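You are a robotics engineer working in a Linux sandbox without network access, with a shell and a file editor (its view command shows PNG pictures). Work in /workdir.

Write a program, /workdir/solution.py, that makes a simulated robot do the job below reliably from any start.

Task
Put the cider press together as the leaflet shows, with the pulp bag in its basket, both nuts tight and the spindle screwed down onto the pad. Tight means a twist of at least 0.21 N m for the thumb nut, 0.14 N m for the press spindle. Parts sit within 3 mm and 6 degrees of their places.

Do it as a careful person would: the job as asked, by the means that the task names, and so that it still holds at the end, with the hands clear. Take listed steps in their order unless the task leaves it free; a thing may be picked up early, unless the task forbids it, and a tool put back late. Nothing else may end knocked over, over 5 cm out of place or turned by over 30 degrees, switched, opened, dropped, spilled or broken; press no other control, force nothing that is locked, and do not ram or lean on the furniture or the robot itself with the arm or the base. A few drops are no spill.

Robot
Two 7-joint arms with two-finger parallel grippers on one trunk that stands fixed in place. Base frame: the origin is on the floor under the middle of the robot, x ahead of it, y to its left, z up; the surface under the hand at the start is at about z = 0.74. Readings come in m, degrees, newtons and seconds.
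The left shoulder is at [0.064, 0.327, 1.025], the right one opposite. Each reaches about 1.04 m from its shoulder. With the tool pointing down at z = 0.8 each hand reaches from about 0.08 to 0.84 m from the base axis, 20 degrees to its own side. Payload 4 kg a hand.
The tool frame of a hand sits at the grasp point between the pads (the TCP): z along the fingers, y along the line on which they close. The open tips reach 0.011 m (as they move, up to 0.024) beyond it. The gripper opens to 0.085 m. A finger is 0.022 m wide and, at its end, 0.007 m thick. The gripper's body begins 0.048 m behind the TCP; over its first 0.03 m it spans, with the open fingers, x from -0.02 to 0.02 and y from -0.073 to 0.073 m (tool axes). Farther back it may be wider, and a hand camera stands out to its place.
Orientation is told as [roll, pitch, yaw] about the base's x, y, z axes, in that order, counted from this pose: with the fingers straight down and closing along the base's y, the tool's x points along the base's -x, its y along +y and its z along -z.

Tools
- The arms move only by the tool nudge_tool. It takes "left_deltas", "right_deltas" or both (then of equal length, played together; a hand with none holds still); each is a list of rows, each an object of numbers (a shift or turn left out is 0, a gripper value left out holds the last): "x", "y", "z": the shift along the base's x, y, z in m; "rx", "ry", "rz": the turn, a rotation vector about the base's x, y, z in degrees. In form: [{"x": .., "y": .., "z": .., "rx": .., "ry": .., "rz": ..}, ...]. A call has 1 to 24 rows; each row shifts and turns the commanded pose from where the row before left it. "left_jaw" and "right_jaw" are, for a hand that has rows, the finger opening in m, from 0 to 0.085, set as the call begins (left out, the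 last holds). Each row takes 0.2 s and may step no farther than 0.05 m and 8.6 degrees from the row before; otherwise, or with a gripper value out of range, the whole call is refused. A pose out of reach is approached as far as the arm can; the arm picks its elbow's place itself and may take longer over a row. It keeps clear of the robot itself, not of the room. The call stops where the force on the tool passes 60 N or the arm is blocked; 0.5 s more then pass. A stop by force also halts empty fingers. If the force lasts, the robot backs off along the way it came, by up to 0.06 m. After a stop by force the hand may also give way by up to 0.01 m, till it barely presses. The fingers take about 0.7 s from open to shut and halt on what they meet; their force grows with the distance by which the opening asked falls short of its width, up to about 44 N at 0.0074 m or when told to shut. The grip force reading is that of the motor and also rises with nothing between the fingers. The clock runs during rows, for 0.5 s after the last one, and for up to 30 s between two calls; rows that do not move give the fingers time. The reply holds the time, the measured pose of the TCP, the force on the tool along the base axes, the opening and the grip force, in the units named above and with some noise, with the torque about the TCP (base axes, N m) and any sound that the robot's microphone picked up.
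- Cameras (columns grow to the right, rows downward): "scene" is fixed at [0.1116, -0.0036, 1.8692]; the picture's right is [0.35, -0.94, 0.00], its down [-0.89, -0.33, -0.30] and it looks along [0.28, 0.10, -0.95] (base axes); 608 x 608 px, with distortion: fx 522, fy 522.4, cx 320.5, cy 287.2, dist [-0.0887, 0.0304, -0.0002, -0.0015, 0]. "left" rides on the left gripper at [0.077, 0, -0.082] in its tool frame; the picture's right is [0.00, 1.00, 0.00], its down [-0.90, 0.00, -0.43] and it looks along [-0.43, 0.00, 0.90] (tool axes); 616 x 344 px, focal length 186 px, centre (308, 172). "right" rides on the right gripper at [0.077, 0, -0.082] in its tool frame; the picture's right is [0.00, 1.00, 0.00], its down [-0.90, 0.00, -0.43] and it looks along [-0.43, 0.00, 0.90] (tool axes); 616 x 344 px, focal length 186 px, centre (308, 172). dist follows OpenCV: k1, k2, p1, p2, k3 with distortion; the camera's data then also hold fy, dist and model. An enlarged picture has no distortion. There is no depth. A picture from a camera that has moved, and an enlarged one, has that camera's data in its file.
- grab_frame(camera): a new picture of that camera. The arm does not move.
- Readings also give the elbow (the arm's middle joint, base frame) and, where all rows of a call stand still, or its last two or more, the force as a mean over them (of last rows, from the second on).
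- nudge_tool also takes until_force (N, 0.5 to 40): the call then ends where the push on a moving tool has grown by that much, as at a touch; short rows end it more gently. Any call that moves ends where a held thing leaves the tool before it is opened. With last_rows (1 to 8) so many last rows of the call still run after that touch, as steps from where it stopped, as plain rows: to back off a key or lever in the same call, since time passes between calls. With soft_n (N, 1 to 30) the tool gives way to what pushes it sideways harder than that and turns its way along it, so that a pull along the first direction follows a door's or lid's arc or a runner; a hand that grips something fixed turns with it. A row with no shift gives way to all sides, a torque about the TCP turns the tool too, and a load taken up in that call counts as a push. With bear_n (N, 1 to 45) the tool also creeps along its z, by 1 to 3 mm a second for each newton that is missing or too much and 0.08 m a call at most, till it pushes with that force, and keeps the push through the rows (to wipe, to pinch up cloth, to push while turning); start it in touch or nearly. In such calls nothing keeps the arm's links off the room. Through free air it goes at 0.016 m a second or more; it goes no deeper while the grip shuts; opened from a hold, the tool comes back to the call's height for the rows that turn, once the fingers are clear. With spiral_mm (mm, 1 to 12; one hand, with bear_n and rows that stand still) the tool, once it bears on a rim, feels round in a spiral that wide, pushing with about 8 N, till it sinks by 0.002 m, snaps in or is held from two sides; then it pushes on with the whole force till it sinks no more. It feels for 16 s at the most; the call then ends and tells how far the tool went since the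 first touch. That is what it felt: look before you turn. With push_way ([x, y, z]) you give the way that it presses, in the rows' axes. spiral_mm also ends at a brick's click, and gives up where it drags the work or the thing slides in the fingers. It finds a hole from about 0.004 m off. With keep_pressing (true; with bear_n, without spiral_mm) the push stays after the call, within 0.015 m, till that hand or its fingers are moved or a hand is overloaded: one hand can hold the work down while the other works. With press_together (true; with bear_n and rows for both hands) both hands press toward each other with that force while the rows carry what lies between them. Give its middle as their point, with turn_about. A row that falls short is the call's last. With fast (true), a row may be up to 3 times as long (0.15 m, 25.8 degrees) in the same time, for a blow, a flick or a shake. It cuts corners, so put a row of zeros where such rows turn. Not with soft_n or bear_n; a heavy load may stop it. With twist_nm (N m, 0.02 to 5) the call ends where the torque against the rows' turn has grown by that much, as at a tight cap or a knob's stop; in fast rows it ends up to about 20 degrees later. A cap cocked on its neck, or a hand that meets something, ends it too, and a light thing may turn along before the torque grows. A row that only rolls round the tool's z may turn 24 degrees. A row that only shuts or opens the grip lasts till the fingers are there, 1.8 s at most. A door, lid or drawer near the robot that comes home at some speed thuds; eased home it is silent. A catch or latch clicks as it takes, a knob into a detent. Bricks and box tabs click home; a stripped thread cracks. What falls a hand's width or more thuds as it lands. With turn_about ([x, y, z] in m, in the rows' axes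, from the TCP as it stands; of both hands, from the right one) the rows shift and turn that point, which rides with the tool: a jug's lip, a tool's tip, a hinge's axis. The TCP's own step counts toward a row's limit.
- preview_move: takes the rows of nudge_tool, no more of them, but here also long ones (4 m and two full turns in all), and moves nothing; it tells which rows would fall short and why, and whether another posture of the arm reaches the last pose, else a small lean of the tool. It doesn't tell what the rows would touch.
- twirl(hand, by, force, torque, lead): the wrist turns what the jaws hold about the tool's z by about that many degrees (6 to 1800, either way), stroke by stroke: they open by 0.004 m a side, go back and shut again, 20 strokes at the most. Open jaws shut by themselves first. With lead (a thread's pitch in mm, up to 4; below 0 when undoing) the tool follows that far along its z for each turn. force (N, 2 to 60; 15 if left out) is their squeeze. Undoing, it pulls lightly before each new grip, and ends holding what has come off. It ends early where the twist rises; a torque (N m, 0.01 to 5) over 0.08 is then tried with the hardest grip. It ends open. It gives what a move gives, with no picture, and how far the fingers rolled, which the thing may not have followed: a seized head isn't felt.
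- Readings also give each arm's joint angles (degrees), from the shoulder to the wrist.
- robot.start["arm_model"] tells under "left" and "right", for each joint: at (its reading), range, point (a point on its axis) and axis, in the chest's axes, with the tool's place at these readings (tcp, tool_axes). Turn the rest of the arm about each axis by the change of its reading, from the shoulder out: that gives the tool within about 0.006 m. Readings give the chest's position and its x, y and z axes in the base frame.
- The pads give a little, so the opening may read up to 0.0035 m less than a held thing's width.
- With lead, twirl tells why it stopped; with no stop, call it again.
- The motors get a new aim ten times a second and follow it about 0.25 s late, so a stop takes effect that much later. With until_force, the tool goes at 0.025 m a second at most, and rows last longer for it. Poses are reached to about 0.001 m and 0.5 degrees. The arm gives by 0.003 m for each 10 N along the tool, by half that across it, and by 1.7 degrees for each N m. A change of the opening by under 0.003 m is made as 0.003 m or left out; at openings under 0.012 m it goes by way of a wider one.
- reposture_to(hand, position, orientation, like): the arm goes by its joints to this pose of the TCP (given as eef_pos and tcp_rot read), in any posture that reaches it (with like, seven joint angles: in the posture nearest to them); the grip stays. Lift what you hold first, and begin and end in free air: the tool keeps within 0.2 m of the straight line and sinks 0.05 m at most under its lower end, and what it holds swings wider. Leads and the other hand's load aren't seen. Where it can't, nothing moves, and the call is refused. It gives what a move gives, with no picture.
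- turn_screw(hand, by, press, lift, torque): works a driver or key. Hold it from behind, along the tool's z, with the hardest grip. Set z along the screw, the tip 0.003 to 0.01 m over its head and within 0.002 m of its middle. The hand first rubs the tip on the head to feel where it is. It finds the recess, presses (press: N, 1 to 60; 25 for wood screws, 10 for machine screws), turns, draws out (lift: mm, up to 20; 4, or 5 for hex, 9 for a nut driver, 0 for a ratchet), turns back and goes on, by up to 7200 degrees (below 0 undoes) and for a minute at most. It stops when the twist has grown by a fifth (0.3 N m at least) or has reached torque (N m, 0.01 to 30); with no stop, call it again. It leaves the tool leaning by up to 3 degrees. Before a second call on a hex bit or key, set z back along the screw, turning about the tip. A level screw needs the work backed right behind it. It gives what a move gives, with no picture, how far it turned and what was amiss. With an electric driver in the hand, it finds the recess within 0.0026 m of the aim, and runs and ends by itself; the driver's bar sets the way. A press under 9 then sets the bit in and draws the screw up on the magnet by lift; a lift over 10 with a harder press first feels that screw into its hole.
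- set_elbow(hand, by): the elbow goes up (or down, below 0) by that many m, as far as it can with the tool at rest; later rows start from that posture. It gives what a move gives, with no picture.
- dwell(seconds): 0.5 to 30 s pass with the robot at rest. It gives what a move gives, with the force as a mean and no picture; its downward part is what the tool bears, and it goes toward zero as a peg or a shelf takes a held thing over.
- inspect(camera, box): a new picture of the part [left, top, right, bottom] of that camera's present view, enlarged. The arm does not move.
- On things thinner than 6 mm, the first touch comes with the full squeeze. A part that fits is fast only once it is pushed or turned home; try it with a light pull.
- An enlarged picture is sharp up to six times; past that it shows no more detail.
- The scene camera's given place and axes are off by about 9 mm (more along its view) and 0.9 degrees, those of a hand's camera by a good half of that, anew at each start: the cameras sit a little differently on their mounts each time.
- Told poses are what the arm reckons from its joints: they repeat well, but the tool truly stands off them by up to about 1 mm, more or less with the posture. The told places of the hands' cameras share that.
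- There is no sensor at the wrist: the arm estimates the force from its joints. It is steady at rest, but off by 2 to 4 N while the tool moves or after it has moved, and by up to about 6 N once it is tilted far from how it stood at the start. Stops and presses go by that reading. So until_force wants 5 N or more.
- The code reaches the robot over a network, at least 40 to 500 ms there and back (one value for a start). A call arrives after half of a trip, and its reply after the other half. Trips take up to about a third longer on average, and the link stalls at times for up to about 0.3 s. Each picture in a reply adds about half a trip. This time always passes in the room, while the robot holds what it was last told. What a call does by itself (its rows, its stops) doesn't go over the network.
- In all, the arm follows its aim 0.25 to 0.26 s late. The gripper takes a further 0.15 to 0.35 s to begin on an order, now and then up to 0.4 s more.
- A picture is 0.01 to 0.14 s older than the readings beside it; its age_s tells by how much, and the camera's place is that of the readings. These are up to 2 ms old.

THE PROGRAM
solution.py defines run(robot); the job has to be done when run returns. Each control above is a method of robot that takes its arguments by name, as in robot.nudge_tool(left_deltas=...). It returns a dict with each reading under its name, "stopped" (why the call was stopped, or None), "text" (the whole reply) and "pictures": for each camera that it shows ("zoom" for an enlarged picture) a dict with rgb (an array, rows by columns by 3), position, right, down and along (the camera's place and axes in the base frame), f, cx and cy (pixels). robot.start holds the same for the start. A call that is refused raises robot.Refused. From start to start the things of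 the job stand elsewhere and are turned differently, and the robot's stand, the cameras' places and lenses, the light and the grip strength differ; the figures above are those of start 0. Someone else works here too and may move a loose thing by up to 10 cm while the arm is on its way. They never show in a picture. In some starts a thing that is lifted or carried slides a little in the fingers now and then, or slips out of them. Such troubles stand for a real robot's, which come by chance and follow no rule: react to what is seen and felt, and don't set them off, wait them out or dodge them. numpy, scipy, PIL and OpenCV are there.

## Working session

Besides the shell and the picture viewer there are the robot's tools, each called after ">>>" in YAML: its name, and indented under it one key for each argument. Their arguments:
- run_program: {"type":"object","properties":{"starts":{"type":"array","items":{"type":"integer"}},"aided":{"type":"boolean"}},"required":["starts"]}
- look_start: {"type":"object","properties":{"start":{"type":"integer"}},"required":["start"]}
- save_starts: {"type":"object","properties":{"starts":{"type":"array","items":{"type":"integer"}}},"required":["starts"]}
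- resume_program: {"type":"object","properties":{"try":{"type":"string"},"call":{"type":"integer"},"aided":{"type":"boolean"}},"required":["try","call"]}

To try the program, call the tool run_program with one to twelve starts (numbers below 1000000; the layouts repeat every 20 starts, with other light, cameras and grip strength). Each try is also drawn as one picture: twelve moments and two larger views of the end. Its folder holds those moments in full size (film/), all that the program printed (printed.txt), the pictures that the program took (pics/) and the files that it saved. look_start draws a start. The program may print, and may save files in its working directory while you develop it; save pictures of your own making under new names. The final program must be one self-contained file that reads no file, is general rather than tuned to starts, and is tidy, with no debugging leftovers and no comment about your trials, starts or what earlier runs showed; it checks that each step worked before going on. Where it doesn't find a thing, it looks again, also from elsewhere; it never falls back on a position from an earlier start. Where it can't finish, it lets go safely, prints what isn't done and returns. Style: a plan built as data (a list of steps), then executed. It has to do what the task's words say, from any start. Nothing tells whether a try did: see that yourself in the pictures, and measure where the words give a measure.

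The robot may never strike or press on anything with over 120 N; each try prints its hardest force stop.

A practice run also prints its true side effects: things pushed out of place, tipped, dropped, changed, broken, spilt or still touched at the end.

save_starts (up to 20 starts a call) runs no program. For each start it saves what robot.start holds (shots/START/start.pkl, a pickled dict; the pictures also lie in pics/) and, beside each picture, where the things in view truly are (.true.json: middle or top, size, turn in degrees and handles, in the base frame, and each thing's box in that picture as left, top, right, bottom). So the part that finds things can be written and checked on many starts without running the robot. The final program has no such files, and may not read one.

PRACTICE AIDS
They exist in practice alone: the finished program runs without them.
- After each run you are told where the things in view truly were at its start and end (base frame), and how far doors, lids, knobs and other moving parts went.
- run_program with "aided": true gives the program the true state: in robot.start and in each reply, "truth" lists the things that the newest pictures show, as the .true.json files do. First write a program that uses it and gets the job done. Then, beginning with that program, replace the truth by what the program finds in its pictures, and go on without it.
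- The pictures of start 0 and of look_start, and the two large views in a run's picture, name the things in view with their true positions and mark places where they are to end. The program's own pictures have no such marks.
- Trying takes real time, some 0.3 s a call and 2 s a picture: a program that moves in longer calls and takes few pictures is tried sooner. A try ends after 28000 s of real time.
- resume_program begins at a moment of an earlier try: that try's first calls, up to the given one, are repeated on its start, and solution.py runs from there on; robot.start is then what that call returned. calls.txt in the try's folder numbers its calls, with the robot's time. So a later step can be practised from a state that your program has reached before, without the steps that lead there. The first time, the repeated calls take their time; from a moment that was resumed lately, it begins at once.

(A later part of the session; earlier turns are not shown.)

View /workdir/tmp/o.png

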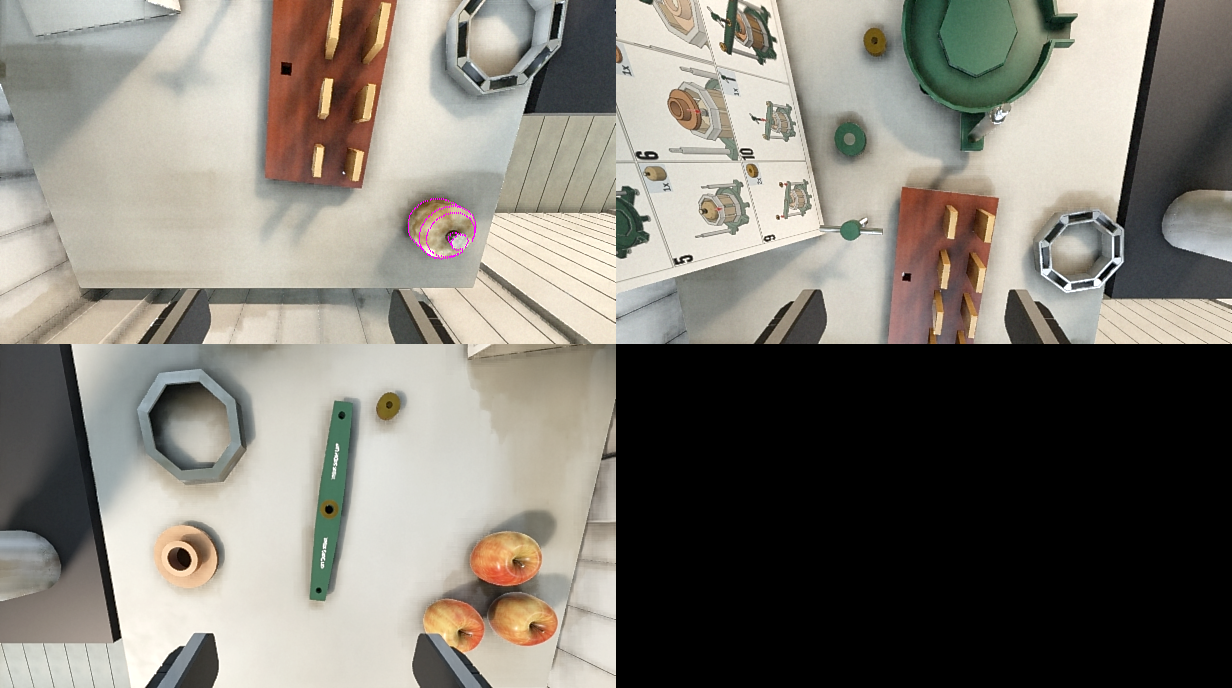

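```bash
cd /workdir && wc -l src/* && cat src/a_geom.py src/b_parts.py
```

```text
  155 src/a_geom.py
  246 src/b_parts.py
  229 src/c_view.py
  244 src/d_find.py
  300 src/e_arm.py
  573 src/f_work.py
   43 src/g_plan.py
   10 src/z_main.py
 1800 total
import contextlib
import copy
import dataclasses
import functools
import itertools
import math

import cv2
import numpy as np
from scipy.ndimage import maximum_filter1d
from scipy.spatial.transform import Rotation

# ---------------------------------------------------------------- geometry

TABLE = 0.74
FLOORS = (TABLE, TABLE + 0.027)         # the table and the top of the rack
UP = np.array([0.0, 0.0, 1.0])
TOOL_DOWN = np.diag([-1.0, 1.0, -1.0])


def turn(vector):
    """Rotation matrix of a rotation vector in degrees."""
    return Rotation.from_rotvec(np.asarray(vector, float), degrees=True).as_matrix()


def rotvec(matrix):
    return Rotation.from_matrix(matrix).as_rotvec(degrees=True)


def wrap(angle, period=360.0):
    return (angle + period / 2) % period - period / 2


def unit(vector):
    return vector / np.linalg.norm(vector, axis=-1, keepdims=True).clip(1e-12)


def frame(position=(0, 0, 0), rotation=None, yaw=0.0):
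    """A pose as a 4 x 4 matrix."""
    pose = np.eye(4)
    pose[:3, :3] = turn([0, 0, yaw]) @ (np.eye(3) if rotation is None else rotation)
    pose[:3, 3] = position
    return pose


def inverse(pose):
    return frame(-pose[:3, :3].T @ pose[:3, 3], pose[:3, :3].T)


def apply(pose, points):
    return np.asarray(points, float) @ pose[:3, :3].T + pose[:3, 3]


def shifted(pose, shift):
    return frame(pose[:3, 3] + shift, pose[:3, :3])


def raised(pose, height):
    return shifted(pose, UP * height)


def at_height(pose, z):
    return raised(pose, z - pose[2, 3])


def yaw_of(pose):
    """Heading of the pose's y axis, counted from the base's y."""
    return math.degrees(math.atan2(-pose[0, 1], pose[1, 1]))


def lean_of(pose):
    """Angle between the pose's z axis and the vertical line."""
    return math.degrees(math.acos(min(1.0, abs(pose[2, 2]))))


def level(pose):
    """Whether a pose is upright or upside down."""
    return abs(pose[2, 2]) > 0.9


def upright(pose):
    return pose[2, 2] > 0.9


def apart(a, b):
    """Level distance between two poses."""
    return float(np.linalg.norm(a[:2, 3] - b[:2, 3]))


def lathe(profile, sides=32, at=(0, 0), flats=False):
    """Faces of a turned shape; the profile (radius, z in mm) runs anticlockwise."""
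    angles = np.arange(sides + 1) * 2 * math.pi / sides
    grow = 1 / math.cos(math.pi / sides) if flats else 1.0
    rings = [np.c_[at[0] + grow * r * np.cos(angles), at[1] + grow * r * np.sin(angles),
                   np.full(sides + 1, z)] / 1000 for r, z in profile]
    return [np.array([a[k], a[k + 1], b[k + 1], b[k]])
            for a, b in zip(rings, rings[1:]) for k in range(sides)]


def rod(radius, low, high, sides=20, at=(0, 0)):
    return lathe([(0, low), (radius, low), (radius, high), (0, high)], sides, at)


def prism(outline, low, high):
    """Faces of an upright prism on a convex anticlockwise outline (mm)."""
    bottom, top = (np.c_[np.array(outline, float), np.full(len(outline), z)] / 1000 for z in (low, high))
    walls = [np.array([bottom[k - 1], bottom[k], top[k], top[k - 1]]) for k in range(len(outline))]
    return walls + [top, bottom[::-1]]


def box(x, y, z):
    return prism([(x[0], y[0]), (x[1], y[0]), (x[1], y[1]), (x[0], y[1])], *z)


def moved(faces, pose):
    return [apply(pose, face) for face in faces]


class Shape:
    """A mesh: its triangles hide things, its creases and outlines are matched to pictures."""

    def __init__(self, faces, blank=(), lines=(), behind_fingers=True):
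        self.behind_fingers = behind_fingers
        edges, triangles = {}, []
        for face, traced in [(f, True) for f in faces] + [(f, False) for f in blank]:
            normal = np.cross(face - face[0], np.roll(face, -1, 0) - face[0]).sum(0)
            if np.linalg.norm(normal) < 1e-10:
                continue
            triangles += [face[[0, k, k + 1]] for k in range(1, len(face) - 1)]
            keys = [tuple(np.rint(p * 1e5).astype(int)) for p in face]
            for a, b in zip(keys, keys[1:] + keys[:1]):
                if traced and a != b:
                    edges.setdefault((min(a, b), max(a, b)), []).append(unit(normal))
        self.triangles = np.array(triangles)
        ends = [np.array(key) / 1e5 for key in edges] + [np.array(line) for line, _ in lines]
        normals = [(n[0], n[-1]) for n in edges.values()] + [(n, n) for _, n in lines]
        self.ends = np.array(ends).reshape(-1, 2, 3)
        self.normals = np.array(normals, float).reshape(-1, 2, 3)
        self.crease = (self.normals[:, 0] * self.normals[:, 1]).sum(1) < 0.8
        self.crease |= np.array([len(n) == 1 for n in edges.values()] + [True] * len(lines), bool)
        points = self.triangles.reshape(-1, 3)
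        self.low, self.high = points.min(0), points.max(0)

    def dots(self, spacing):
        """Points all over the surface."""
        count = math.ceil(np.linalg.norm(self.triangles - np.roll(self.triangles, 1, 1), axis=2).max() / spacing)
        shares = np.array([(a, b, count - a - b) for a in range(count + 1) for b in range(count + 1 - a)]) / count
        points = np.einsum("sk,tki->sti", shares, self.triangles).reshape(-1, 3)
        points = np.concatenate([self.triangles.reshape(-1, 3), points])
        return points[np.unique(np.floor(points / spacing), axis=0, return_index=True)[1]]

    def corners(self):
        return np.array([[x, y, z] for x in (self.low[0], self.high[0])
                         for y in (self.low[1], self.high[1]) for z in (self.low[2], self.high[2])])

# ---------------------------------------------------------------- the parts (mm, z from the underside)

RACK_SLOTS = [frame([x, y, 0.006]) for y in (-0.0225, 0.0225) for x in (-0.099, -0.033, 0.033, 0.099)]


def loop(points, normal=UP):
    """Lines drawn round a flat outline."""
    points = np.asarray(points, float) / 1000
    return [((points[k - 1], points[k]), normal) for k in range(len(points))]


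def circle(radius, z, at=(0, 0), sides=24):
    angles = np.arange(sides) * 2 * math.pi / sides
    return loop(np.c_[at[0] + radius * np.cos(angles), at[1] + radius * np.sin(angles), np.full(sides, z)])


def rectangle(x, y, z):
    return loop([(x[0], y[0], z), (x[1], y[0], z), (x[1], y[1], z), (x[0], y[1], z)])


def base_shape(floor=36, rim=50, boss=42, post=118.3, shoulder=157, arm=29, outer=92, inner=88, flat=43.2):
    wall = [f for f in lathe([(outer - 3, floor), (outer, rim), (inner, rim), (inner - 4, floor)], 24)]
    wall = [f for f in wall if not (f[:, 1].mean() < 0 and abs(f[:, 0].mean()) < 0.015)]
    faces = lathe([(flat + 1.3, boss - 3), (flat, boss), (0, boss)], 8, flats=True)
    lines = []
    blank = wall + rod(outer - 3, floor - 6, floor, 24) + box((-15, 15), (-114, -85), (floor - 4, rim - 0.5))
    for radius in (outer, inner):
        lines += [line for line in circle(radius, rim) if line[0][0][1] + line[0][1][1] > -0.172]
    for side in (-1, 1):
        at = (side * post, 0)
        faces += lathe([(7, arm), (7, shoulder), (4, shoulder), (4, 181), (3, 182), (0, 182)], 16, at)
        blank += box(sorted((side * 85, side * 134)), (-15, 15), (arm - 8, arm))
        corners = [(side * 96, -15, arm), (side * 134, -15, arm), (side * 134, 15, arm), (side * 96, 15, arm)]
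        lines += loop(corners)[1:] + loop([(side * 14.5, -92, rim), (side * 14.5, -114, rim)])[1:]
    return Shape(faces, blank, lines)


def ring_shape():
    lines = []
    for k in range(8):
        place = frame(yaw=22.5 + 45 * k)
        lines += [(apply(place, line), n) for line, n in rectangle((48, 60), (-18, 18), 24)]
    return Shape(lathe([(45.5, 0), (62.5, 0), (62.5, 24), (45.5, 24), (45.5, 0)], 8, flats=True), lines=lines)


def hoop_shape(lip=49.6, outer=62.5, top=21, under=18, skirt=65.5, waist=6):
    seen = lathe([(skirt, 0), (outer, waist), (outer, top), (lip, top), (lip, under)], 8, flats=True)
    return Shape(seen, lathe([(lip, under), (59.5, under), (59.5, waist), (skirt, 0)], 8, flats=True))


def stave_shape(bevel=0.85, run=1.3):
    body = [(16.5 - bevel, 4.5 - bevel, 0), (16.5, 4.5, run), (16.5, 4.5, 92 - run), (16.5 - bevel, 4.5 - bevel, 92)]
    rings = [np.array([(-x, -y, z), (x, -y, z), (x, y, z), (-x, y, z)]) / 1000 for x, y, z in body]
    walls = [np.array([a[k - 1], a[k], b[k], b[k - 1]]) for a, b in zip(rings, rings[1:]) for k in range(4)]
    return Shape(walls + [rings[-1], rings[0][::-1]])


def bag_shape(body=40.3, shoulder=60, neck=7, top=63, crown=10.8):
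    return Shape(lathe([(body - 3, 0), (body, 8), (body, shoulder - 6), (body - 7, shoulder + 3)], 24)
                 + lathe([(neck, top + 8), (crown, 88), (0, 88)], 16),
                 lathe([(body - 7, shoulder + 3), (neck, top), (neck, top + 8)], 24))


def beam_shape(waist=30, end=12, hole=118.3, bush=13, bore=6.3):
    half = [(waist, -17), (134, -end), (134, end), (waist, 17)]
    lines = circle(bush, 16) + circle(bore, 16) + circle(4.7, 16, (hole, 0)) + circle(4.7, 16, (-hole, 0))
    return Shape(prism(half + [(-x, -y) for x, y in half], 0, 16), lines=lines)


def spindle_shape(shaft=5.8, neck=64, top=85, head=12.3, bar=75, thick=4, half=40):
    across = frame([0, 0, bar / 1000], turn([0, 90, 0]))
    return Shape(lathe([(0, 0), (shaft - 1, 0), (shaft, 1), (shaft, neck), (head, neck), (head, top - 1),
                        (head - 1, top), (0, top)], 20) + moved(rod(thick, -half, half, 14), across))


def rack_shape():
    lines = rectangle((-6.6, 6.6), (65.4, 78.6), 27)
    for slot in RACK_SLOTS:
        lines += [(apply(slot, line), normal) for line, normal in rectangle((-16.8, 16.8), (-4.8, 4.8), 21)]
    return Shape(box((-135.5, 135.5), (-47, 92), (0, 27)), lines=lines)


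def pad_shape():
    return Shape(lathe([(0, 0), (16, 0), (16, 6.7), (22, 6.7), (22, 15.6), (0, 15.6)]), lines=circle(7.4, 15.6))


def plate_shape():
    return Shape(lathe([(16.8, 0), (45.5, 0), (46.5, 1), (46.5, 12), (25.2, 12), (25.2, 30.2), (16.8, 30.2), (16.8, 0)]))


def nut_shape():
    return Shape(lathe([(4.4, 0), (8.6, 0), (8.6, 4.2), (14.7, 4.2), (14.7, 14), (4.4, 14), (4.4, 0)], 24))


def leaflet_shape():
    slope = frame(rotation=turn([0, -60, 0]))
    rules = [((8, y, 0), (272, y, 0)) for y in range(-200, 201, 100)]
    rules += [((x, -200, 0), (x, 200, 0)) for x in range(96, 273, 88)]
    lines = [line for line, _ in rectangle((0, 320), (-210, 210), 0)[1:]] + list(np.array(rules) / 1000)
    strips = [face for x in range(0, 320, 10) for face in box((x, x + 10), (-210, 210), (-1, 0))[4:5]]
    return Shape([], moved(strips, slope), [(apply(slope, line), slope[:3, 2]) for line in lines])


def apple_shape(extra=0):
    return Shape(lathe([(0, 0), (25, 3), (39, 22), (41, 42), (35, 63 + extra), (18, 76 + extra), (0, 80 + extra)], 16))


def studs_shape(places, low, top):
    return Shape([face for at in places for face in lathe([(4, low), (4, top - 1), (3, top), (0, top)], 16, at)])


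def reach_of_tips(opening):
    """How far the finger tips stand beyond the TCP at this opening."""
    return math.sqrt(0.0575 ** 2 - (opening / 2 - 0.0055) ** 2) - 0.0332


def pads_shape(opening, half=11, thick=7.2, short=1.5, length=37.5, inner=0):
    gap, tip = 500 * opening + inner, 1000 * reach_of_tips(opening)
    return Shape([face for y in ((gap, gap + thick), (-gap - thick, -gap))
                  for face in box((-half, half), y, (tip - length, tip - short))], behind_fingers=False)


@functools.lru_cache(None)
def fingers(opening):
    """The gripper in its own frame, a little larger than it is."""
    gap, tip = 500 * opening, 1000 * reach_of_tips(opening)
    faces = box((-22, 22), (-40, 40), (-120, -48))
    for side in (-1, 1):
        for x, y, z in (((-12, 12), (gap - 0.7, gap + 8.5), (tip - 39, tip)),
                        ((-9, 9), (gap + 6, gap + 16), (tip - 45, tip - 4)),
                        ((-21, 21), (gap, gap + 22), (tip - 60, tip - 36)),
                        ((-21, 21), (gap, 75), (-80, tip - 52))):
            faces += box(x, sorted((side * y[0], side * y[1])), z)
    return Shape([], faces)


@functools.lru_cache(None)
def hand_dots(opening):
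    """Points on the fingers' ends, and on the rest of the hand with its camera and wrist."""
    gap, tip = 500 * opening, 1000 * reach_of_tips(opening)
    ends, rest = [], box((-21, 21), (-42, 42), (-78, -48)) + rod(46, -300, -78, 12) + box((40, 112), (-24, 24), (-125, -68))
    for side in (-1, 1):
        for faces, x, y, z in ((ends, 11, (gap, gap + 7.5), (tip - 38, tip)),
                               (ends, 8, (gap + 7, gap + 13), (tip - 38, tip - 9)),
                               (rest, 20, (gap, gap + 22), (tip - 55, tip - 38)),
                               (rest, 20, (gap, gap + 32), (tip - 70, tip - 47)),
                               (rest, 20, (gap, 62 + gap / 4), (-95, tip - 70))):
            faces += box((-x, x), sorted((side * y[0], side * y[1])), z)
    return Shape([], ends).dots(0.004), Shape([], rest).dots(0.012)


@dataclasses.dataclass
class Grip:
    """A way to take a thing between the fingers (mm, in the thing's frame)."""
    point: tuple
    across: tuple                       # the line on which the fingers close
    width: float
    opening: float                      # on the way to it and from it
    depth: float                        # how far the fingers reach down past the point
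    pitches: tuple = (0, 8, -8, 16, -16, 24, -24)


@dataclasses.dataclass(eq=False)
class Rest:
    """A way in which a thing may stand or lie, and how it is then taken."""
    pose: np.ndarray
    grips: list


@dataclasses.dataclass(eq=False)
class Kind:
    """A sort of thing: what it looks like, how it may lie on the table and how it is taken."""
    name: str
    shape: Shape
    period: float                       # the turn after which it looks the same; 0 if it is round
    cues: tuple                         # weights of paint and of edges in the search for it
    paint: tuple = None                 # hue, its spread and the saturation; None for dark grey
    painted: Shape = None               # the portion that has the paint, if it is not the whole
    grips: tuple = ()                   # for when it is upright
    upsets: tuple = ()                  # its other rests, each a quarter turn farther from upright
    play: tuple = (1.5, 0.3, 2, 0, 0, 0)    # how it may shift (mm) and turn (degrees) between the fingers
    sought: Shape = None                # the portion by which it is sought, if it is not the whole
    sure: float = 0.5                   # the share of its outline that has to match in a close view

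    def dots(self):
        return self.shape.dots(0.012)

    def rests(self):
        return [Rest(np.eye(4), self.grips), *self.upsets]

    def rest_at(self, pose):
        """The rest that a pose is nearest to."""
        return min(self.rests, key=lambda rest: abs(rest.pose[2, 2] - pose[2, 2]))

    def turns(self):
        """The turns about its axis that leave it the same."""
        return [frame(yaw=yaw) for yaw in np.arange(0, 360, self.period or 15)]


X_AXIS, Y_AXIS, Z_AXIS = np.eye(3)
GREEN = (148, 42, 0.26)
LOOSE = (1, 0.5, 2, 1, 2, 0.5)
FLAT = turn([0, 0, 22.5]) @ X_AXIS      # the direction of an octagon's first flat
TILTS = (45, -45, 52, -52, 38, -38, 58, -58)
POCKETS = Shape([face for k in range(8) for face in moved(box((49, 59), (-17, 17), (0, 24)), frame(yaw=22.5 + 45 * k))])


def disc_upsets(low, high, width, opening):
    """A disc whose rim lies between these heights: on its side, and upside down."""
    grips = [Grip((0, 0, (low + high) / 2), X_AXIS, width, opening, 9.5, pitches) for pitches in (TILTS, (0,))]
    return [Rest(frame([0, high / 2000, width / 2000], turn([90, 0, 0])), grips),
            Rest(frame(UP * high / 1000, turn([0, 180, 0])), grips)]


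BASE = Kind("press base", base_shape(), 360, (0.75, 0.75), GREEN, sure=0.4)
RACK = Kind("rack", rack_shape(), 360, (0.7, 0.7), (10, 15, 0.35))
LEAFLET = Kind("leaflet", leaflet_shape(), 360, (0, 1.7), sought=Shape(box((0, 5), (-210, 210), (0, 4))), sure=0.3)
APPLE = Kind("apple", apple_shape(50), 0, (1.5, 0), (28, 30, 0.5), sought=apple_shape())
RING = Kind("pocket ring", ring_shape(), 45, (2, 1), None, POCKETS,
            [Grip(54 * FLAT + 24 * UP, FLAT, 17, 32, 15.5)], play=LOOSE)
STAVE = Kind("stave", stave_shape(), 180, (0.8, 0.8), (38, 12, 0.35), None,
             [Grip((0, 0, 92), Y_AXIS, 9, 22, 28)],
             [Rest(frame([0, 0.046, 0.0045], turn([90, 0, 0])),
                   [Grip((0, 0, 70), X_AXIS, 33, 48, 10, TILTS), Grip((0, 0, 46), X_AXIS, 33, 48, 10)])],
             (0, 0.3, 2, 0, 0, 0))
HOOP = Kind("top hoop", hoop_shape(), 45, (0, 2), None, None,
            [Grip(56 * FLAT + 21 * UP, FLAT, 13, 28, 11)], play=LOOSE)
BAG = Kind("pulp bag", bag_shape(), 0, (1, 1), (39, 12, 0.16), None,
           [Grip((0, 0, 88), Y_AXIS, 20, 38, 20)])
PLATE = Kind("pressing plate", plate_shape(), 0, (0.67, 0.67), (28, 9, 0.33), None,
             [Grip((0, 0, 30), Y_AXIS, 50, 62, 15.5)])
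PAD = Kind("pressure pad", pad_shape(), 0, (0.62, 0.62), GREEN, None,
           [Grip((0, 0, 16), Y_AXIS, 44, 58, 7.5)], disc_upsets(6.7, 15.6, 44, 58))
BEAM = Kind("cross beam", beam_shape(), 180, (0.67, 0.67), GREEN, None,
            [Grip((0, 0, 16), Y_AXIS, 34, 50, 14)], play=LOOSE)
NUT = Kind("thumb nut", nut_shape(), 0, (0.52, 0.52), (50, 12, 0.6), None,
           [Grip((0, 0, 14), Y_AXIS, 28.6, 44, 12)], disc_upsets(4.2, 14, 28.6, 44))
SPINDLE = Kind("spindle", spindle_shape(), 180, (1, 1), GREEN, Shape(rod(12.3, 64, 85)),
               [Grip((0, 0, 85), turn([0, 0, 29]) @ Y_AXIS, 24.6, 42, 17)],
               [Rest(frame([0, 0.074, 0.0056], turn([84.1, 0, 0])),
                     [Grip((0, 0, 35), X_AXIS, 11.6, 24, 10, TILTS)]
                     + [Grip((0, 0, z), X_AXIS, 11.6, 22, 10) for z in (48, 30, 14)]
                     + [Grip((x, 0, 75), Z_AXIS, 8, 20, 10) for x in (28, -28)])],
               (1, 0.5, 2, 1, 2, 3))
```

```bash
cd /workdir && cat src/c_view.py src/d_find.py
```

```text
# ---------------------------------------------------------------- pictures

MOUNT = frame([0.077, 0, -0.081], unit(np.array([[0, 1, 0], [-0.9026, 0, -0.4304], [-0.4304, 0, 0.9026]])).T)
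FOCAL, FULL_VIEW = 185.5, np.array([616, 344])


class View:
    """A picture of a hand camera; `mount` is that camera's shared correction."""

    def __init__(self, picture, mount, opening, load=()):
        self.rgb = picture["rgb"]
        self.f, self.centre = picture["f"], np.array([picture["cx"], picture["cy"]]) - 0.5
        axes = np.array([picture["right"], picture["down"], picture["along"]]).T
        self.told = frame(picture["position"], Rotation.from_matrix(axes).as_matrix())
        self.tool = self.told @ inverse(MOUNT)
        self.mount, self.opening = mount, opening
        self.hand = [(fingers(round(opening, 3)), self.tool)] + [(shape, self.tool @ hold) for shape, hold in load]
        self.size = np.array(self.rgb.shape[1::-1])
        light = np.log(cv2.GaussianBlur(self.rgb.astype(np.float32), (0, 0), 0.9) + 14)
        grey = light.mean(2, keepdims=True)
        channels = np.concatenate([grey, 1.6 * (light - grey)], 2)
        self.channels = channels - np.median(channels[grey[..., 0] >= np.median(grey)], 0)
        self.slopes = [[cv2.Sobel(channels, cv2.CV_32F, dx, 1 - dx, ksize=3, scale=1 / 8) for dx in (1, 0)]]
        self.grain = float(np.median(np.linalg.norm(self.slopes[0][0][::3, ::3], axis=2)))

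    @property
    def pose(self):
        return self.told @ self.mount

    def shared_with(self, other):
        """This view with only the edges that another has too: those of what rides with the hand."""
        view = copy.copy(self)
        view.slopes = self.slopes + other.slopes
        return view

    def free(self, solids, z):
        """A mask of the pixels at which neither the hand nor these solids hide a level."""
        mask = np.ones(self.rgb.shape[:2], np.uint8)
        triangles = np.concatenate([apply(pose, shape.triangles) for shape, pose in [*self.hand, *solids]])
        pixels, depth = self.project(triangles[triangles[..., 2].min(1) > z])
        for corners in pixels[(depth > 0.005).all(1)]:
            cv2.fillConvexPoly(mask, np.rint(corners).astype(np.int32), 0)
        return mask

    def project(self, points):
        """Pixels and depths of points."""
        local = apply(inverse(self.pose), points)
        depth = local[..., 2]
        return local[..., :2] / depth.clip(1e-3)[..., None] * self.f + self.centre, depth

    def on_level(self, pixels, z):
        """Where the rays of pixels meet a level plane."""
        pixels = np.asarray(pixels, float)
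        rays = np.concatenate([(pixels - self.centre) / self.f, np.ones_like(pixels[..., :1])], -1)
        rays = rays @ self.pose[:3, :3].T
        return self.pose[:3, 3] + rays * ((z - self.pose[2, 3]) / rays[..., 2].clip(None, -1e-3))[..., None]

    def inside(self, pixels, margin=3):
        return ((pixels >= margin) & (pixels <= self.size - 1 - margin)).all(-1)

    def contrast(self, pixels, normals, steps):
        """Strength of the picture's edges across the normals, at steps (px) along them."""
        tangents = normals[:, ::-1] * [1, -1]
        rows = [np.float32((pixels + side * tangents)[:, None] + normals[:, None] * steps[None, :, None])
                for side in (-1.5, 0, 1.5)]
        totals = [sum(cv2.remap(slopes[axis], where, None, cv2.INTER_LINEAR) * normals[:, None, None, axis]
                      for where in rows for axis in (0, 1)) for slopes in self.slopes]
        return np.linalg.norm(totals, axis=3).min(0) / 3

    def hidden(self, points, triangles):
        """Which points lie behind one of the triangles."""
        camera = self.pose[:3, 3]
        a, b, c = (triangles[:, k] - camera for k in range(3))
        volume = (np.cross(a, b) * c).sum(1)
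        pixels, depth = self.project(triangles)
        off = ((pixels < 0).all(1) | (pixels > self.size).all(1)).any(1) & (depth > 0).all(1)
        keep = (volume < -1e-13) & ~off & (depth > 0).any(1)
        a, b, c, volume = a[keep], b[keep], c[keep], volume[keep, None]
        rays = (points - camera).astype(np.float32)
        u, v, w = (rays @ (np.cross(p, q) / volume).T.astype(np.float32) for p, q in ((b, c), (c, a), (a, b)))
        beyond = 1 + 0.0008 / np.linalg.norm(rays, axis=1, keepdims=True)
        return ((u >= 0) & (v >= 0) & (w >= 0) & (u + v + w > beyond)).any(1)

    def outline(self, shape, pose, blockers=(), most=500):
        """Points on the shape's edges that this picture shows, and their directions (shape's frame)."""
        camera = apply(inverse(pose), self.pose[:3, 3])
        facing = np.einsum("eki,ei->ek", shape.normals, camera - shape.ends.mean(1)) > 0
        ends = shape.ends[(shape.crease & facing.any(1)) | (facing[:, 0] != facing[:, 1])]
        pixels, depth = self.project(apply(pose, ends))
        lengths = np.linalg.norm(np.diff(pixels.clip(-200, self.size + 200), axis=1)[:, 0], axis=1)
        lengths *= (depth > 0.02).all(1)
        if lengths.sum() < 10:
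            return np.zeros((0, 3)), np.zeros((0, 3))
        total = np.cumsum(lengths)
        marks = np.arange(1.0, total[-1], max(2.0, total[-1] / (2 * most)))
        index = np.searchsorted(total, marks)
        along = ends[index, 1] - ends[index, 0]
        points = ends[index, 1] - along * ((total[index] - marks) / lengths[index])[:, None]
        seen = self.inside(self.project(apply(pose, points))[0])
        points, along = points[seen], along[seen]
        solids = [(shape, pose), *blockers]
        if shape.behind_fingers:
            solids += [(s, p) for s, p in self.hand if s is not shape]
        seen = ~self.hidden(apply(pose, points), np.concatenate([apply(p, s.triangles) for s, p in solids]))
        return points[seen], unit(along[seen])


class Trace:
    """The edges that a picture has across a shape's outline."""

    def __init__(self, view, outline, pose, axes, reach):
        points, along = apply(pose, outline[0]), outline[1] @ pose[:3, :3].T
        camera = view.pose
        self.pixels, depth = view.project(points)
        normals = unit(view.project(points + 1e-4 * along)[0] - self.pixels)[:, ::-1] * [1, -1]
        local = apply(inverse(camera), points)
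        pull = np.c_[normals, -(normals * local[:, :2]).sum(1) / depth] * (view.f / depth)[:, None]
        world = pull @ camera[:3, :3].T
        self.by_pose = np.c_[world @ axes[:3, :3] / 1000, np.radians(np.cross(points - axes[:3, 3], world) @ axes[:3, :3])]
        self.by_mount = -np.c_[pull / 1000, np.radians(np.cross(local, pull))]
        self.steps = np.arange(-reach - 1, reach + 2.0)
        strength = view.contrast(self.pixels, normals, self.steps)
        left, middle, right = strength[:, :-2], strength[:, 1:-1], strength[:, 2:]
        floor = 0.008 + 2.5 * view.grain
        self.peaks = ((middle > left) & (middle >= right)) * middle ** 2 / (middle ** 2 + floor ** 2)
        self.places = self.steps[1:-1] + (0.5 * (right - left) / (2 * middle - left - right).clip(1e-9)).clip(-0.5, 0.5)

    def nearest(self, width):
        """Offset of the likeliest edge at each point, and how well it matches."""
        match = self.peaks * np.exp(-0.5 * (self.places / width) ** 2)
        rows, best = np.arange(len(match)), match.argmax(1)
        return self.places[rows, best], match[rows, best]

    def votes(self, moves, width):
        """How well the edges match after each of these small moves."""
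        span = self.peaks.shape[1]
        offsets = np.arange(span) - span // 2
        spread = np.zeros_like(self.peaks)
        for shift in range(-math.ceil(2 * width), math.ceil(2 * width) + 1):
            gap = np.roll(self.places, shift, 1) - offsets
            spread = np.maximum(spread, np.roll(self.peaks, shift, 1) * np.exp(-0.5 * (gap / width) ** 2))
        index = np.rint(self.by_pose @ moves.T).astype(int).clip(-(span // 2), span // 2) + span // 2
        return np.take_along_axis(spread, index, 1).sum(0)


def nudged(pose, axes, move):
    """The pose after a shift (mm) along these axes and a turn (degrees) about them."""
    return axes @ frame(move[:3] / 1000, turn(move[3:])) @ inverse(axes) @ pose


def sweep(shape, pose, views, span, axes=None, blockers=()):
    """The pose within the span (mm, degrees) whose outline lies on most edges."""
    span = np.array(span, float)
    axes = frame(pose[:3, 3]) if axes is None else axes
    for _ in range(2):
        outlines = [(v, v.outline(shape, pose, blockers, 250)) for v in views]
        outlines = [(v, o) for v, o in outlines if len(o[0])]
        if not outlines:
            break
        rates = np.abs(np.concatenate([Trace(v, o, pose, axes, 1).by_pose for v, o in outlines]))
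        rates = np.percentile(rates, 85, axis=0)
        width = 1.5
        while np.prod(2 * np.ceil(span * rates / width) + 1) > 6000:
            width *= 1.15
        counts = np.ceil(span * rates / width).astype(int)
        grids = [np.linspace(-s, s, 2 * n + 1) if n else [0.0] for s, n in zip(span, counts)]
        moves = np.stack(np.meshgrid(*grids), -1).reshape(-1, 6)
        reach = math.ceil(np.linalg.norm(span * rates) + 2 * width)
        votes = sum(Trace(v, o, pose, axes, reach).votes(moves, 0.8 * width) for v, o in outlines)
        pose = nudged(pose, axes, moves[votes.argmax()])
        span = np.minimum(span, np.maximum(0.3 * span, 2 * span / counts.clip(1)))
    return pose


def fit(shape, pose, views, doubt, axes=None, blockers=(), pad_views=(), widths=(4, 3, 2, 1.5, 1.2, 1.2)):
    """Lay a shape's outline on the pictures' edges; gives its pose and the share of the outline that matches.

    doubt holds how far each shift (mm) and turn (degrees) is expected to be off. With pictures of the
    finger pads the views' common mount is corrected as well.
    """
    doubt = np.r_[doubt, np.array([3, 3, 3, 0.5, 0.5, 0.5]) * bool(pad_views)]
    axes = frame(pose[:3, 3]) if axes is None else axes
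    pads = [(v, v.outline(pads_shape(v.opening), v.tool)) for v in pad_views]
    gone, share = np.zeros(12), 0.0
    for count, width in enumerate(widths):
        if count % 3 == 0:
            outlines = [(v, v.outline(shape, pose, blockers)) for v in views]
        traces = [Trace(v, o, pose, axes, math.ceil(3 * width)) for v, o in outlines if len(o[0])]
        if sum(len(t.pixels) for t in traces) < 12:
            return pose, 0.0
        for view, outline in pads:
            traces.append(Trace(view, outline, view.tool, axes, math.ceil(3 * width)))
            traces[-1].by_pose *= 0
        offsets, matches = np.concatenate([t.nearest(width) for t in traces], 1)
        rates = np.concatenate([np.c_[t.by_pose, t.by_mount] for t in traces]) * doubt
        weighted = rates.T * (matches / (4 * width ** 2))
        step = np.linalg.solve(weighted @ rates + np.eye(12), weighted @ offsets - gone)
        gone += step
        pose, share = nudged(pose, axes, (step * doubt)[:6]), float(matches.mean())
        if pad_views:
            views[0].mount[:] = views[0].mount @ nudged(np.eye(4), np.eye(4), (step * doubt)[6:])
    return pose, share


def mount_by_pads(views):
    """Shift the camera's mount so that the finger pads, at several openings, are seen where they are."""
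    found = []
    for view, depth in itertools.product(views, range(-20, 21, 4)):
        shape, axes = pads_shape(view.opening), frame(view.tool[:3, 3], view.pose[:3, :3])
        seen = sweep(shape, shifted(view.tool, axes[:3, 2] * depth / 1000), [view], (18, 18, 3, 0, 0, 0), axes)
        change = inverse(view.tool) @ fit(shape, seen, [view], (2, 2, 2, 0.5, 0.5, 0.5), axes)[0]
        shares = [fit(pads_shape(v.opening), v.tool @ change, [v], (0.3, 0.3, 0.3, 0, 0, 0), widths=(1.5, 1.2))[1]
                  for v in views]
        found.append((sum(shares), change[:3, 3]))
    views[0].mount[:3, 3] -= max(found, key=lambda guess: guess[0])[1] @ MOUNT[:3, :3]


def mount_by_turns(views, poses):
    """Turn the camera's mount about the TCP so that a thing's poses, as seen from several sides, agree; gives that pose."""
    rates, places = [], []
    for view, pose in zip(views, poses):
        ray = pose[:3, 3] + 0.05 * UP - view.pose[:3, 3]
        moves = np.radians(np.cross(view.tool[:3, :3].T[:2], pose[:3, 3] + 0.05 * UP - view.tool[:3, 3]))
        rates.append(np.c_[np.eye(2), -(moves - np.outer(moves[:, 2] / ray[2], ray))[:, :2].T])
        places.append(pose[:2, 3])
    rates = np.concatenate([*rates, np.eye(4)[2:] * 0.0005])
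    x, y, *tilt = np.linalg.lstsq(rates, np.concatenate([*places, [0, 0]]), rcond=None)[0]
    views[0].mount[:] = inverse(MOUNT) @ frame(rotation=turn([*tilt, 0])) @ MOUNT @ views[0].mount
    return frame([x, y, TABLE], poses[0][:3, :3])
# ---------------------------------------------------------------- finding things

class Grid:
    """A plan of a piece of the table; rows run along x, columns along y."""

    def __init__(self, low, high, cell):
        self.low, self.cell = np.array(low, float), cell
        self.size = tuple(np.rint((np.array(high) - self.low) / cell).astype(int) + 1)

    @classmethod
    def about(cls, pose, radius):
        return cls(pose[:2, 3] - radius, pose[:2, 3] + radius, 0.003)

    def points(self, z):
        x, y = np.indices(self.size) * self.cell + self.low[:, None, None]
        return np.stack([x, y, np.full(self.size, z)], -1)

    def relief(self, solids):
        """The greatest height of these posed shapes over each cell; 0 where there is none."""
        heights = np.zeros(self.size, np.float32)
        triangles = np.concatenate([apply(pose, shape.triangles) for shape, pose in solids])
        corners = np.rint((triangles[..., :2] - self.low)[..., ::-1] / self.cell * 16).astype(np.int32)
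        tops = triangles[..., 2].max(1)
        for k in np.argsort(tops):
            cv2.fillConvexPoly(heights, corners[k], float(tops[k]), shift=4)
        return heights

    def read(self, plan, points):
        index = np.rint((points[..., :2] - self.low) / self.cell).astype(int).clip(0, np.array(self.size) - 1)
        return plan[index[..., 0], index[..., 1]]


def grown(plan, cells):
    return cv2.dilate(plan, cv2.getStructuringElement(cv2.MORPH_ELLIPSE, (2 * cells + 1,) * 2))


def likeness(channels, paint):
    """How much each pixel looks like this paint."""
    grey, red, green, blue = np.moveaxis(channels, -1, 0)
    a, b = (red - (green + blue) / 2) / 1.6, 0.866 * (green - blue) / 1.6
    saturation = np.hypot(a, b)
    if paint is None:
        return np.exp(-(saturation / 0.3) ** 2) * (-grey / 1.5).clip(0, 1)
    hue, spread, least = paint
    return np.exp(-(wrap(np.degrees(np.arctan2(b, a)) - hue) / spread) ** 4) * (2 * saturation / least - 1).clip(0, 1)


def grain_of(plan, floor):
    """The direction of the edges in a plan, as two layers that are near 0 where there are none."""
    dx, dy = (cv2.Sobel(plan, cv2.CV_32F, d, 1 - d, scale=1 / 8).reshape(*plan.shape[:2], -1) for d in (1, 0))
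    strength = (dx ** 2 + dy ** 2).sum(2) + floor ** 2
    return np.stack([(dx ** 2 - dy ** 2).sum(2) / strength, (2 * dx * dy).sum(2) / strength], -1)


def plan_of(views, grid, z, paint, solids):
    """Paint and edges of what the views show on a level, averaged over the views."""
    points = grid.points(z)
    total, count = np.zeros((*grid.size, 3), np.float32), np.zeros(grid.size, np.float32)
    for view in views:
        pixels, depth = view.project(points)
        seen = view.inside(pixels, 4) & (depth > 0.02)
        seen &= cv2.remap(view.free(solids, z), pixels.astype(np.float32), None, cv2.INTER_NEAREST) > 0
        plan = cv2.remap(view.channels, pixels.astype(np.float32), None, cv2.INTER_LINEAR)
        weight = seen * (view.pose[2, 3] - z) ** 2 / ((points - view.pose[:3, 3]) ** 2).sum(2)
        total += np.dstack([likeness(plan, paint), grain_of(plan, 0.1)]) * weight[..., None]
        count += weight
    return total / count.clip(0.05)[..., None]


@functools.lru_cache(None)
def stencils(kind, rest, cell):
    """The height at which a kind is sought, and for each turn its pose and the stencil of its paint and edges."""
    mark = kind.sought or kind.shape
    radius = np.linalg.norm(apply(rest.pose, mark.triangles)[..., :2], axis=2).max()
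    half = (math.ceil(radius / cell) + 5) * cell
    fine = Grid((-half - cell / 3,) * 2, (half + cell / 3,) * 2, cell / 3)
    period = kind.period if level(rest.pose) else 360
    yaws = np.linspace(0, period, math.ceil(math.radians(period) * radius / 0.012) or 1, endpoint=False)
    found, height = [], 0.0
    for yaw in yaws[np.abs(wrap(yaws)) < 40] if kind is LEAFLET else yaws:
        pose = frame(yaw=yaw) @ rest.pose
        heights = fine.relief([(mark, pose)])
        height = float(np.median(heights[heights > 0]))
        inside, steps = (cv2.resize(np.float32(layer), None, fx=1 / 3, fy=1 / 3, interpolation=cv2.INTER_AREA)
                         for layer in (fine.relief([(kind.painted or mark, pose)]) > 0,
                                       (heights > 0) + ((heights - height) / 0.01).clip(0, 1)))
        around = grown(inside, 4) - grown(inside, 1)
        edges = grain_of(steps, 0.25)
        sharp = edges - 0.7 * cv2.GaussianBlur(edges, (0, 0), 2)
        found.append((pose, np.dstack([inside / inside.sum() - around / around.sum(), sharp / (sharp * edges).sum()])))
    return height, found


def guesses(kind, rest, floor, views, grid, solids):
    """The few poses on a floor at which the views look most like a thing that rests in this way, with their scores."""
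    relief = grid.relief(solids).clip(TABLE) if solids else np.full(grid.size, TABLE)
    free = grown(np.uint8(np.abs(relief - floor) > 0.002), 1) == 0
    if kind is LEAFLET:
        free &= grid.points(0)[..., 0] > 0.55
    height, turns = stencils(kind, rest, grid.cell)
    plan = plan_of(views, grid, floor + height, kind.paint, solids) * free[..., None]
    scores = np.array([cv2.filter2D(plan[..., k], -1, stencil[..., k], borderType=cv2.BORDER_CONSTANT)
                       for _, stencil in turns for k in range(3)]).reshape(len(turns), 3, *grid.size)
    scores = np.tensordot(np.float32(kind.cues)[[0, 1, 1]], scores, (0, 1))
    best, spacing = scores.max(0) * free, 0.07 if kind in (LEAFLET, APPLE) else 0.025
    for _ in range(8 if kind is LEAFLET else 3):
        row, column = map(int, np.unravel_index(best.argmax(), grid.size))
        if best[row, column] > 0.45:
            place = frame([*(grid.low + np.array([row, column]) * grid.cell), floor])
            yield float(best[row, column]), place @ turns[scores[:, row, column].argmax()][0]
        cv2.circle(best, (column, row), round(spacing / grid.cell), 0, -1)


def middle_of(kind, pose):
    return apply(pose, kind.shape.corners().mean(0) * UP)


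def floor_under(kind, pose):
    """The table, or the top of the rack for a thing that is higher up."""
    lowest = apply(pose, kind.dots)[:, 2].min()
    return min(FLOORS, key=lambda floor: abs(floor - lowest))


def heading_of(pose):
    """The yaw of a thing that lies on its side."""
    return math.degrees(math.atan2(pose[0, 2], -pose[1, 2]))


def lying(kind, pose):
    """The pose in which a thing lies flat on its side, with the place and heading of a given pose."""
    rest = frame(UP * floor_under(kind, pose), yaw=heading_of(pose)) @ kind.rest_at(pose).pose
    return shifted(rest, (middle_of(kind, pose) - middle_of(kind, rest)) * [1, 1, 0])


def refine(kind, pose, views, blockers, span=8):
    """Correct a resting thing's pose; gives it and the share of its outline that matches."""
    spin = {0: 0, 45: 1}.get(kind.period, 0.5) if level(pose) else 0.5 if kind.period else 2
    axes, before = frame(middle_of(kind, pose)), pose
    pose = sweep(kind.shape, pose, views, (span, 40 if kind is LEAFLET else span, 0, 0, 0, span * spin), axes, blockers)
    if level(pose):
        fits = [fit(kind.shape, start, views, (3, 3, 0, 0, 0, 4 * spin), axes, blockers) for start in (before, pose)]
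        return max(fits, key=lambda found: found[1])
    rest, widths = lying(kind, pose), (4, 3, 3, 2, 2, 1.5, 1.2, 1.2)
    axes = frame(middle_of(kind, rest), yaw=heading_of(pose))
    flat = fit(kind.shape, rest, views, (3, 3, 0, 0, 2 * kind.play[5], 4), axes, blockers, widths=widths)
    propped = fit(kind.shape, pose, views, (2, 2, 2, 3, 8, 3), axes, blockers, widths=widths)
    return propped if kind.period and propped[1] > 1.2 * flat[1] else flat


@dataclasses.dataclass(eq=False)
class Thing:
    kind: Kind
    pose: np.ndarray
    on: "Thing" = None                  # what it stands in or on, if not the table
    held: bool = False
    arm: "Arm" = None                   # the arm that held it last
    beds: tuple = ()                    # support and pose of where it was taken from and where it is going
    place: "Place" = None               # the place in the press that it has got


class Room:
    """Heights of what the hands must stay above, with three widths of margin."""
    grid = Grid((0, -0.85), (1.1, 0.85), 0.002)

    def __init__(self, solids, fence):
        self.tight = np.full(self.grid.size, TABLE + 0.19, np.float32)
        if solids:
            self.tight = self.grid.relief(solids).clip(TABLE)
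        self.tight[:, round((fence - self.grid.low[1]) / self.grid.cell):] = TABLE + 0.3
        self.near = grown(self.tight, 2)
        self.wide = cv2.dilate(self.tight, np.ones((19, 19)))
        self.vast = cv2.dilate(self.tight, np.ones((61, 61)))

    def gap(self, plan, pose, points):
        """The least height over a plan of these points, carried to a pose."""
        points = apply(pose, points)
        return float((points[:, 2] - self.grid.read(plan, points)).min())

    def least_height(self, pose, points):
        """The height of a pose at which these points are well clear."""
        return pose[2, 3] + 0.012 - self.gap(self.wide, pose, points)


class Scene:
    """What is known of the things on the table."""
    area = Grid((0.15, -0.7), (0.95, 0.75), 0.003)

    def __init__(self):
        self.things, self.rooms, self.surveyed = [], {}, False
        self.fence = 0.64               # the hands go no farther to the left, where there is a wall

    def of(self, kind):
        return [thing for thing in self.things if thing.kind is kind]

    def solids(self, *but):
        return [(t.kind.shape, t.pose) for t in self.things if not t.held and t not in but]

    def room(self, *but):
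        solids = self.solids(*but) if self.surveyed else []
        key = b"".join(pose.round(3).tobytes() for _, pose in solids)
        if key not in self.rooms:
            self.rooms = dict(list(self.rooms.items())[-3:]) | {key: Room(solids, self.fence)}
        return self.rooms[key]

    def move(self, thing, pose):
        """Put a thing elsewhere, with all that it carries."""
        for other in self.things:
            if other.on is thing:
                self.move(other, pose @ inverse(thing.pose) @ other.pose)
        thing.pose = pose

    def supports(self, thing):
        """What a thing stands on, from the table upward, and last the thing itself."""
        return [*self.supports(thing.on), thing] if thing else []

    def carried_by(self, thing):
        return [t for other in self.things if other.on is thing for t in (other, *self.carried_by(other))]

    def search(self, kind, views, grid=area, but=(), expected=None, fallen=False):
        """The likeliest pose of a thing of this kind, or None; one that has fallen may rest in any way."""
        blockers, found = self.solids(*but), [] if expected is None else [(1.0, expected)]
        for rest in kind.rests if fallen or kind is SPINDLE else kind.rests[:1]:
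            for floor in FLOORS if fallen else FLOORS[:1]:
                found += guesses(kind, rest, floor, views, grid, blockers)
        if kind is APPLE:
            return found[0][1] if found else None
        best, merit = None, 0.12
        for score, pose in found:
            pose, share = refine(kind, pose, views, blockers)
            if score * share ** 2 > merit and share > kind.sure:
                best, merit = pose, score * share ** 2
        return best

    def add(self, kind, views):
        """Look for one more thing of this kind."""
        pose = self.search(kind, views)
        if pose is None:
            return False
        thing = Thing(kind, pose)
        self.things.append(thing)
        self.fence = max(self.fence, pose[1, 3] + 0.12 * bool(kind.grips))
        if kind is RACK:
            self.things += [Thing(STAVE, pose @ slot, thing) for slot in RACK_SLOTS]
        return True
```

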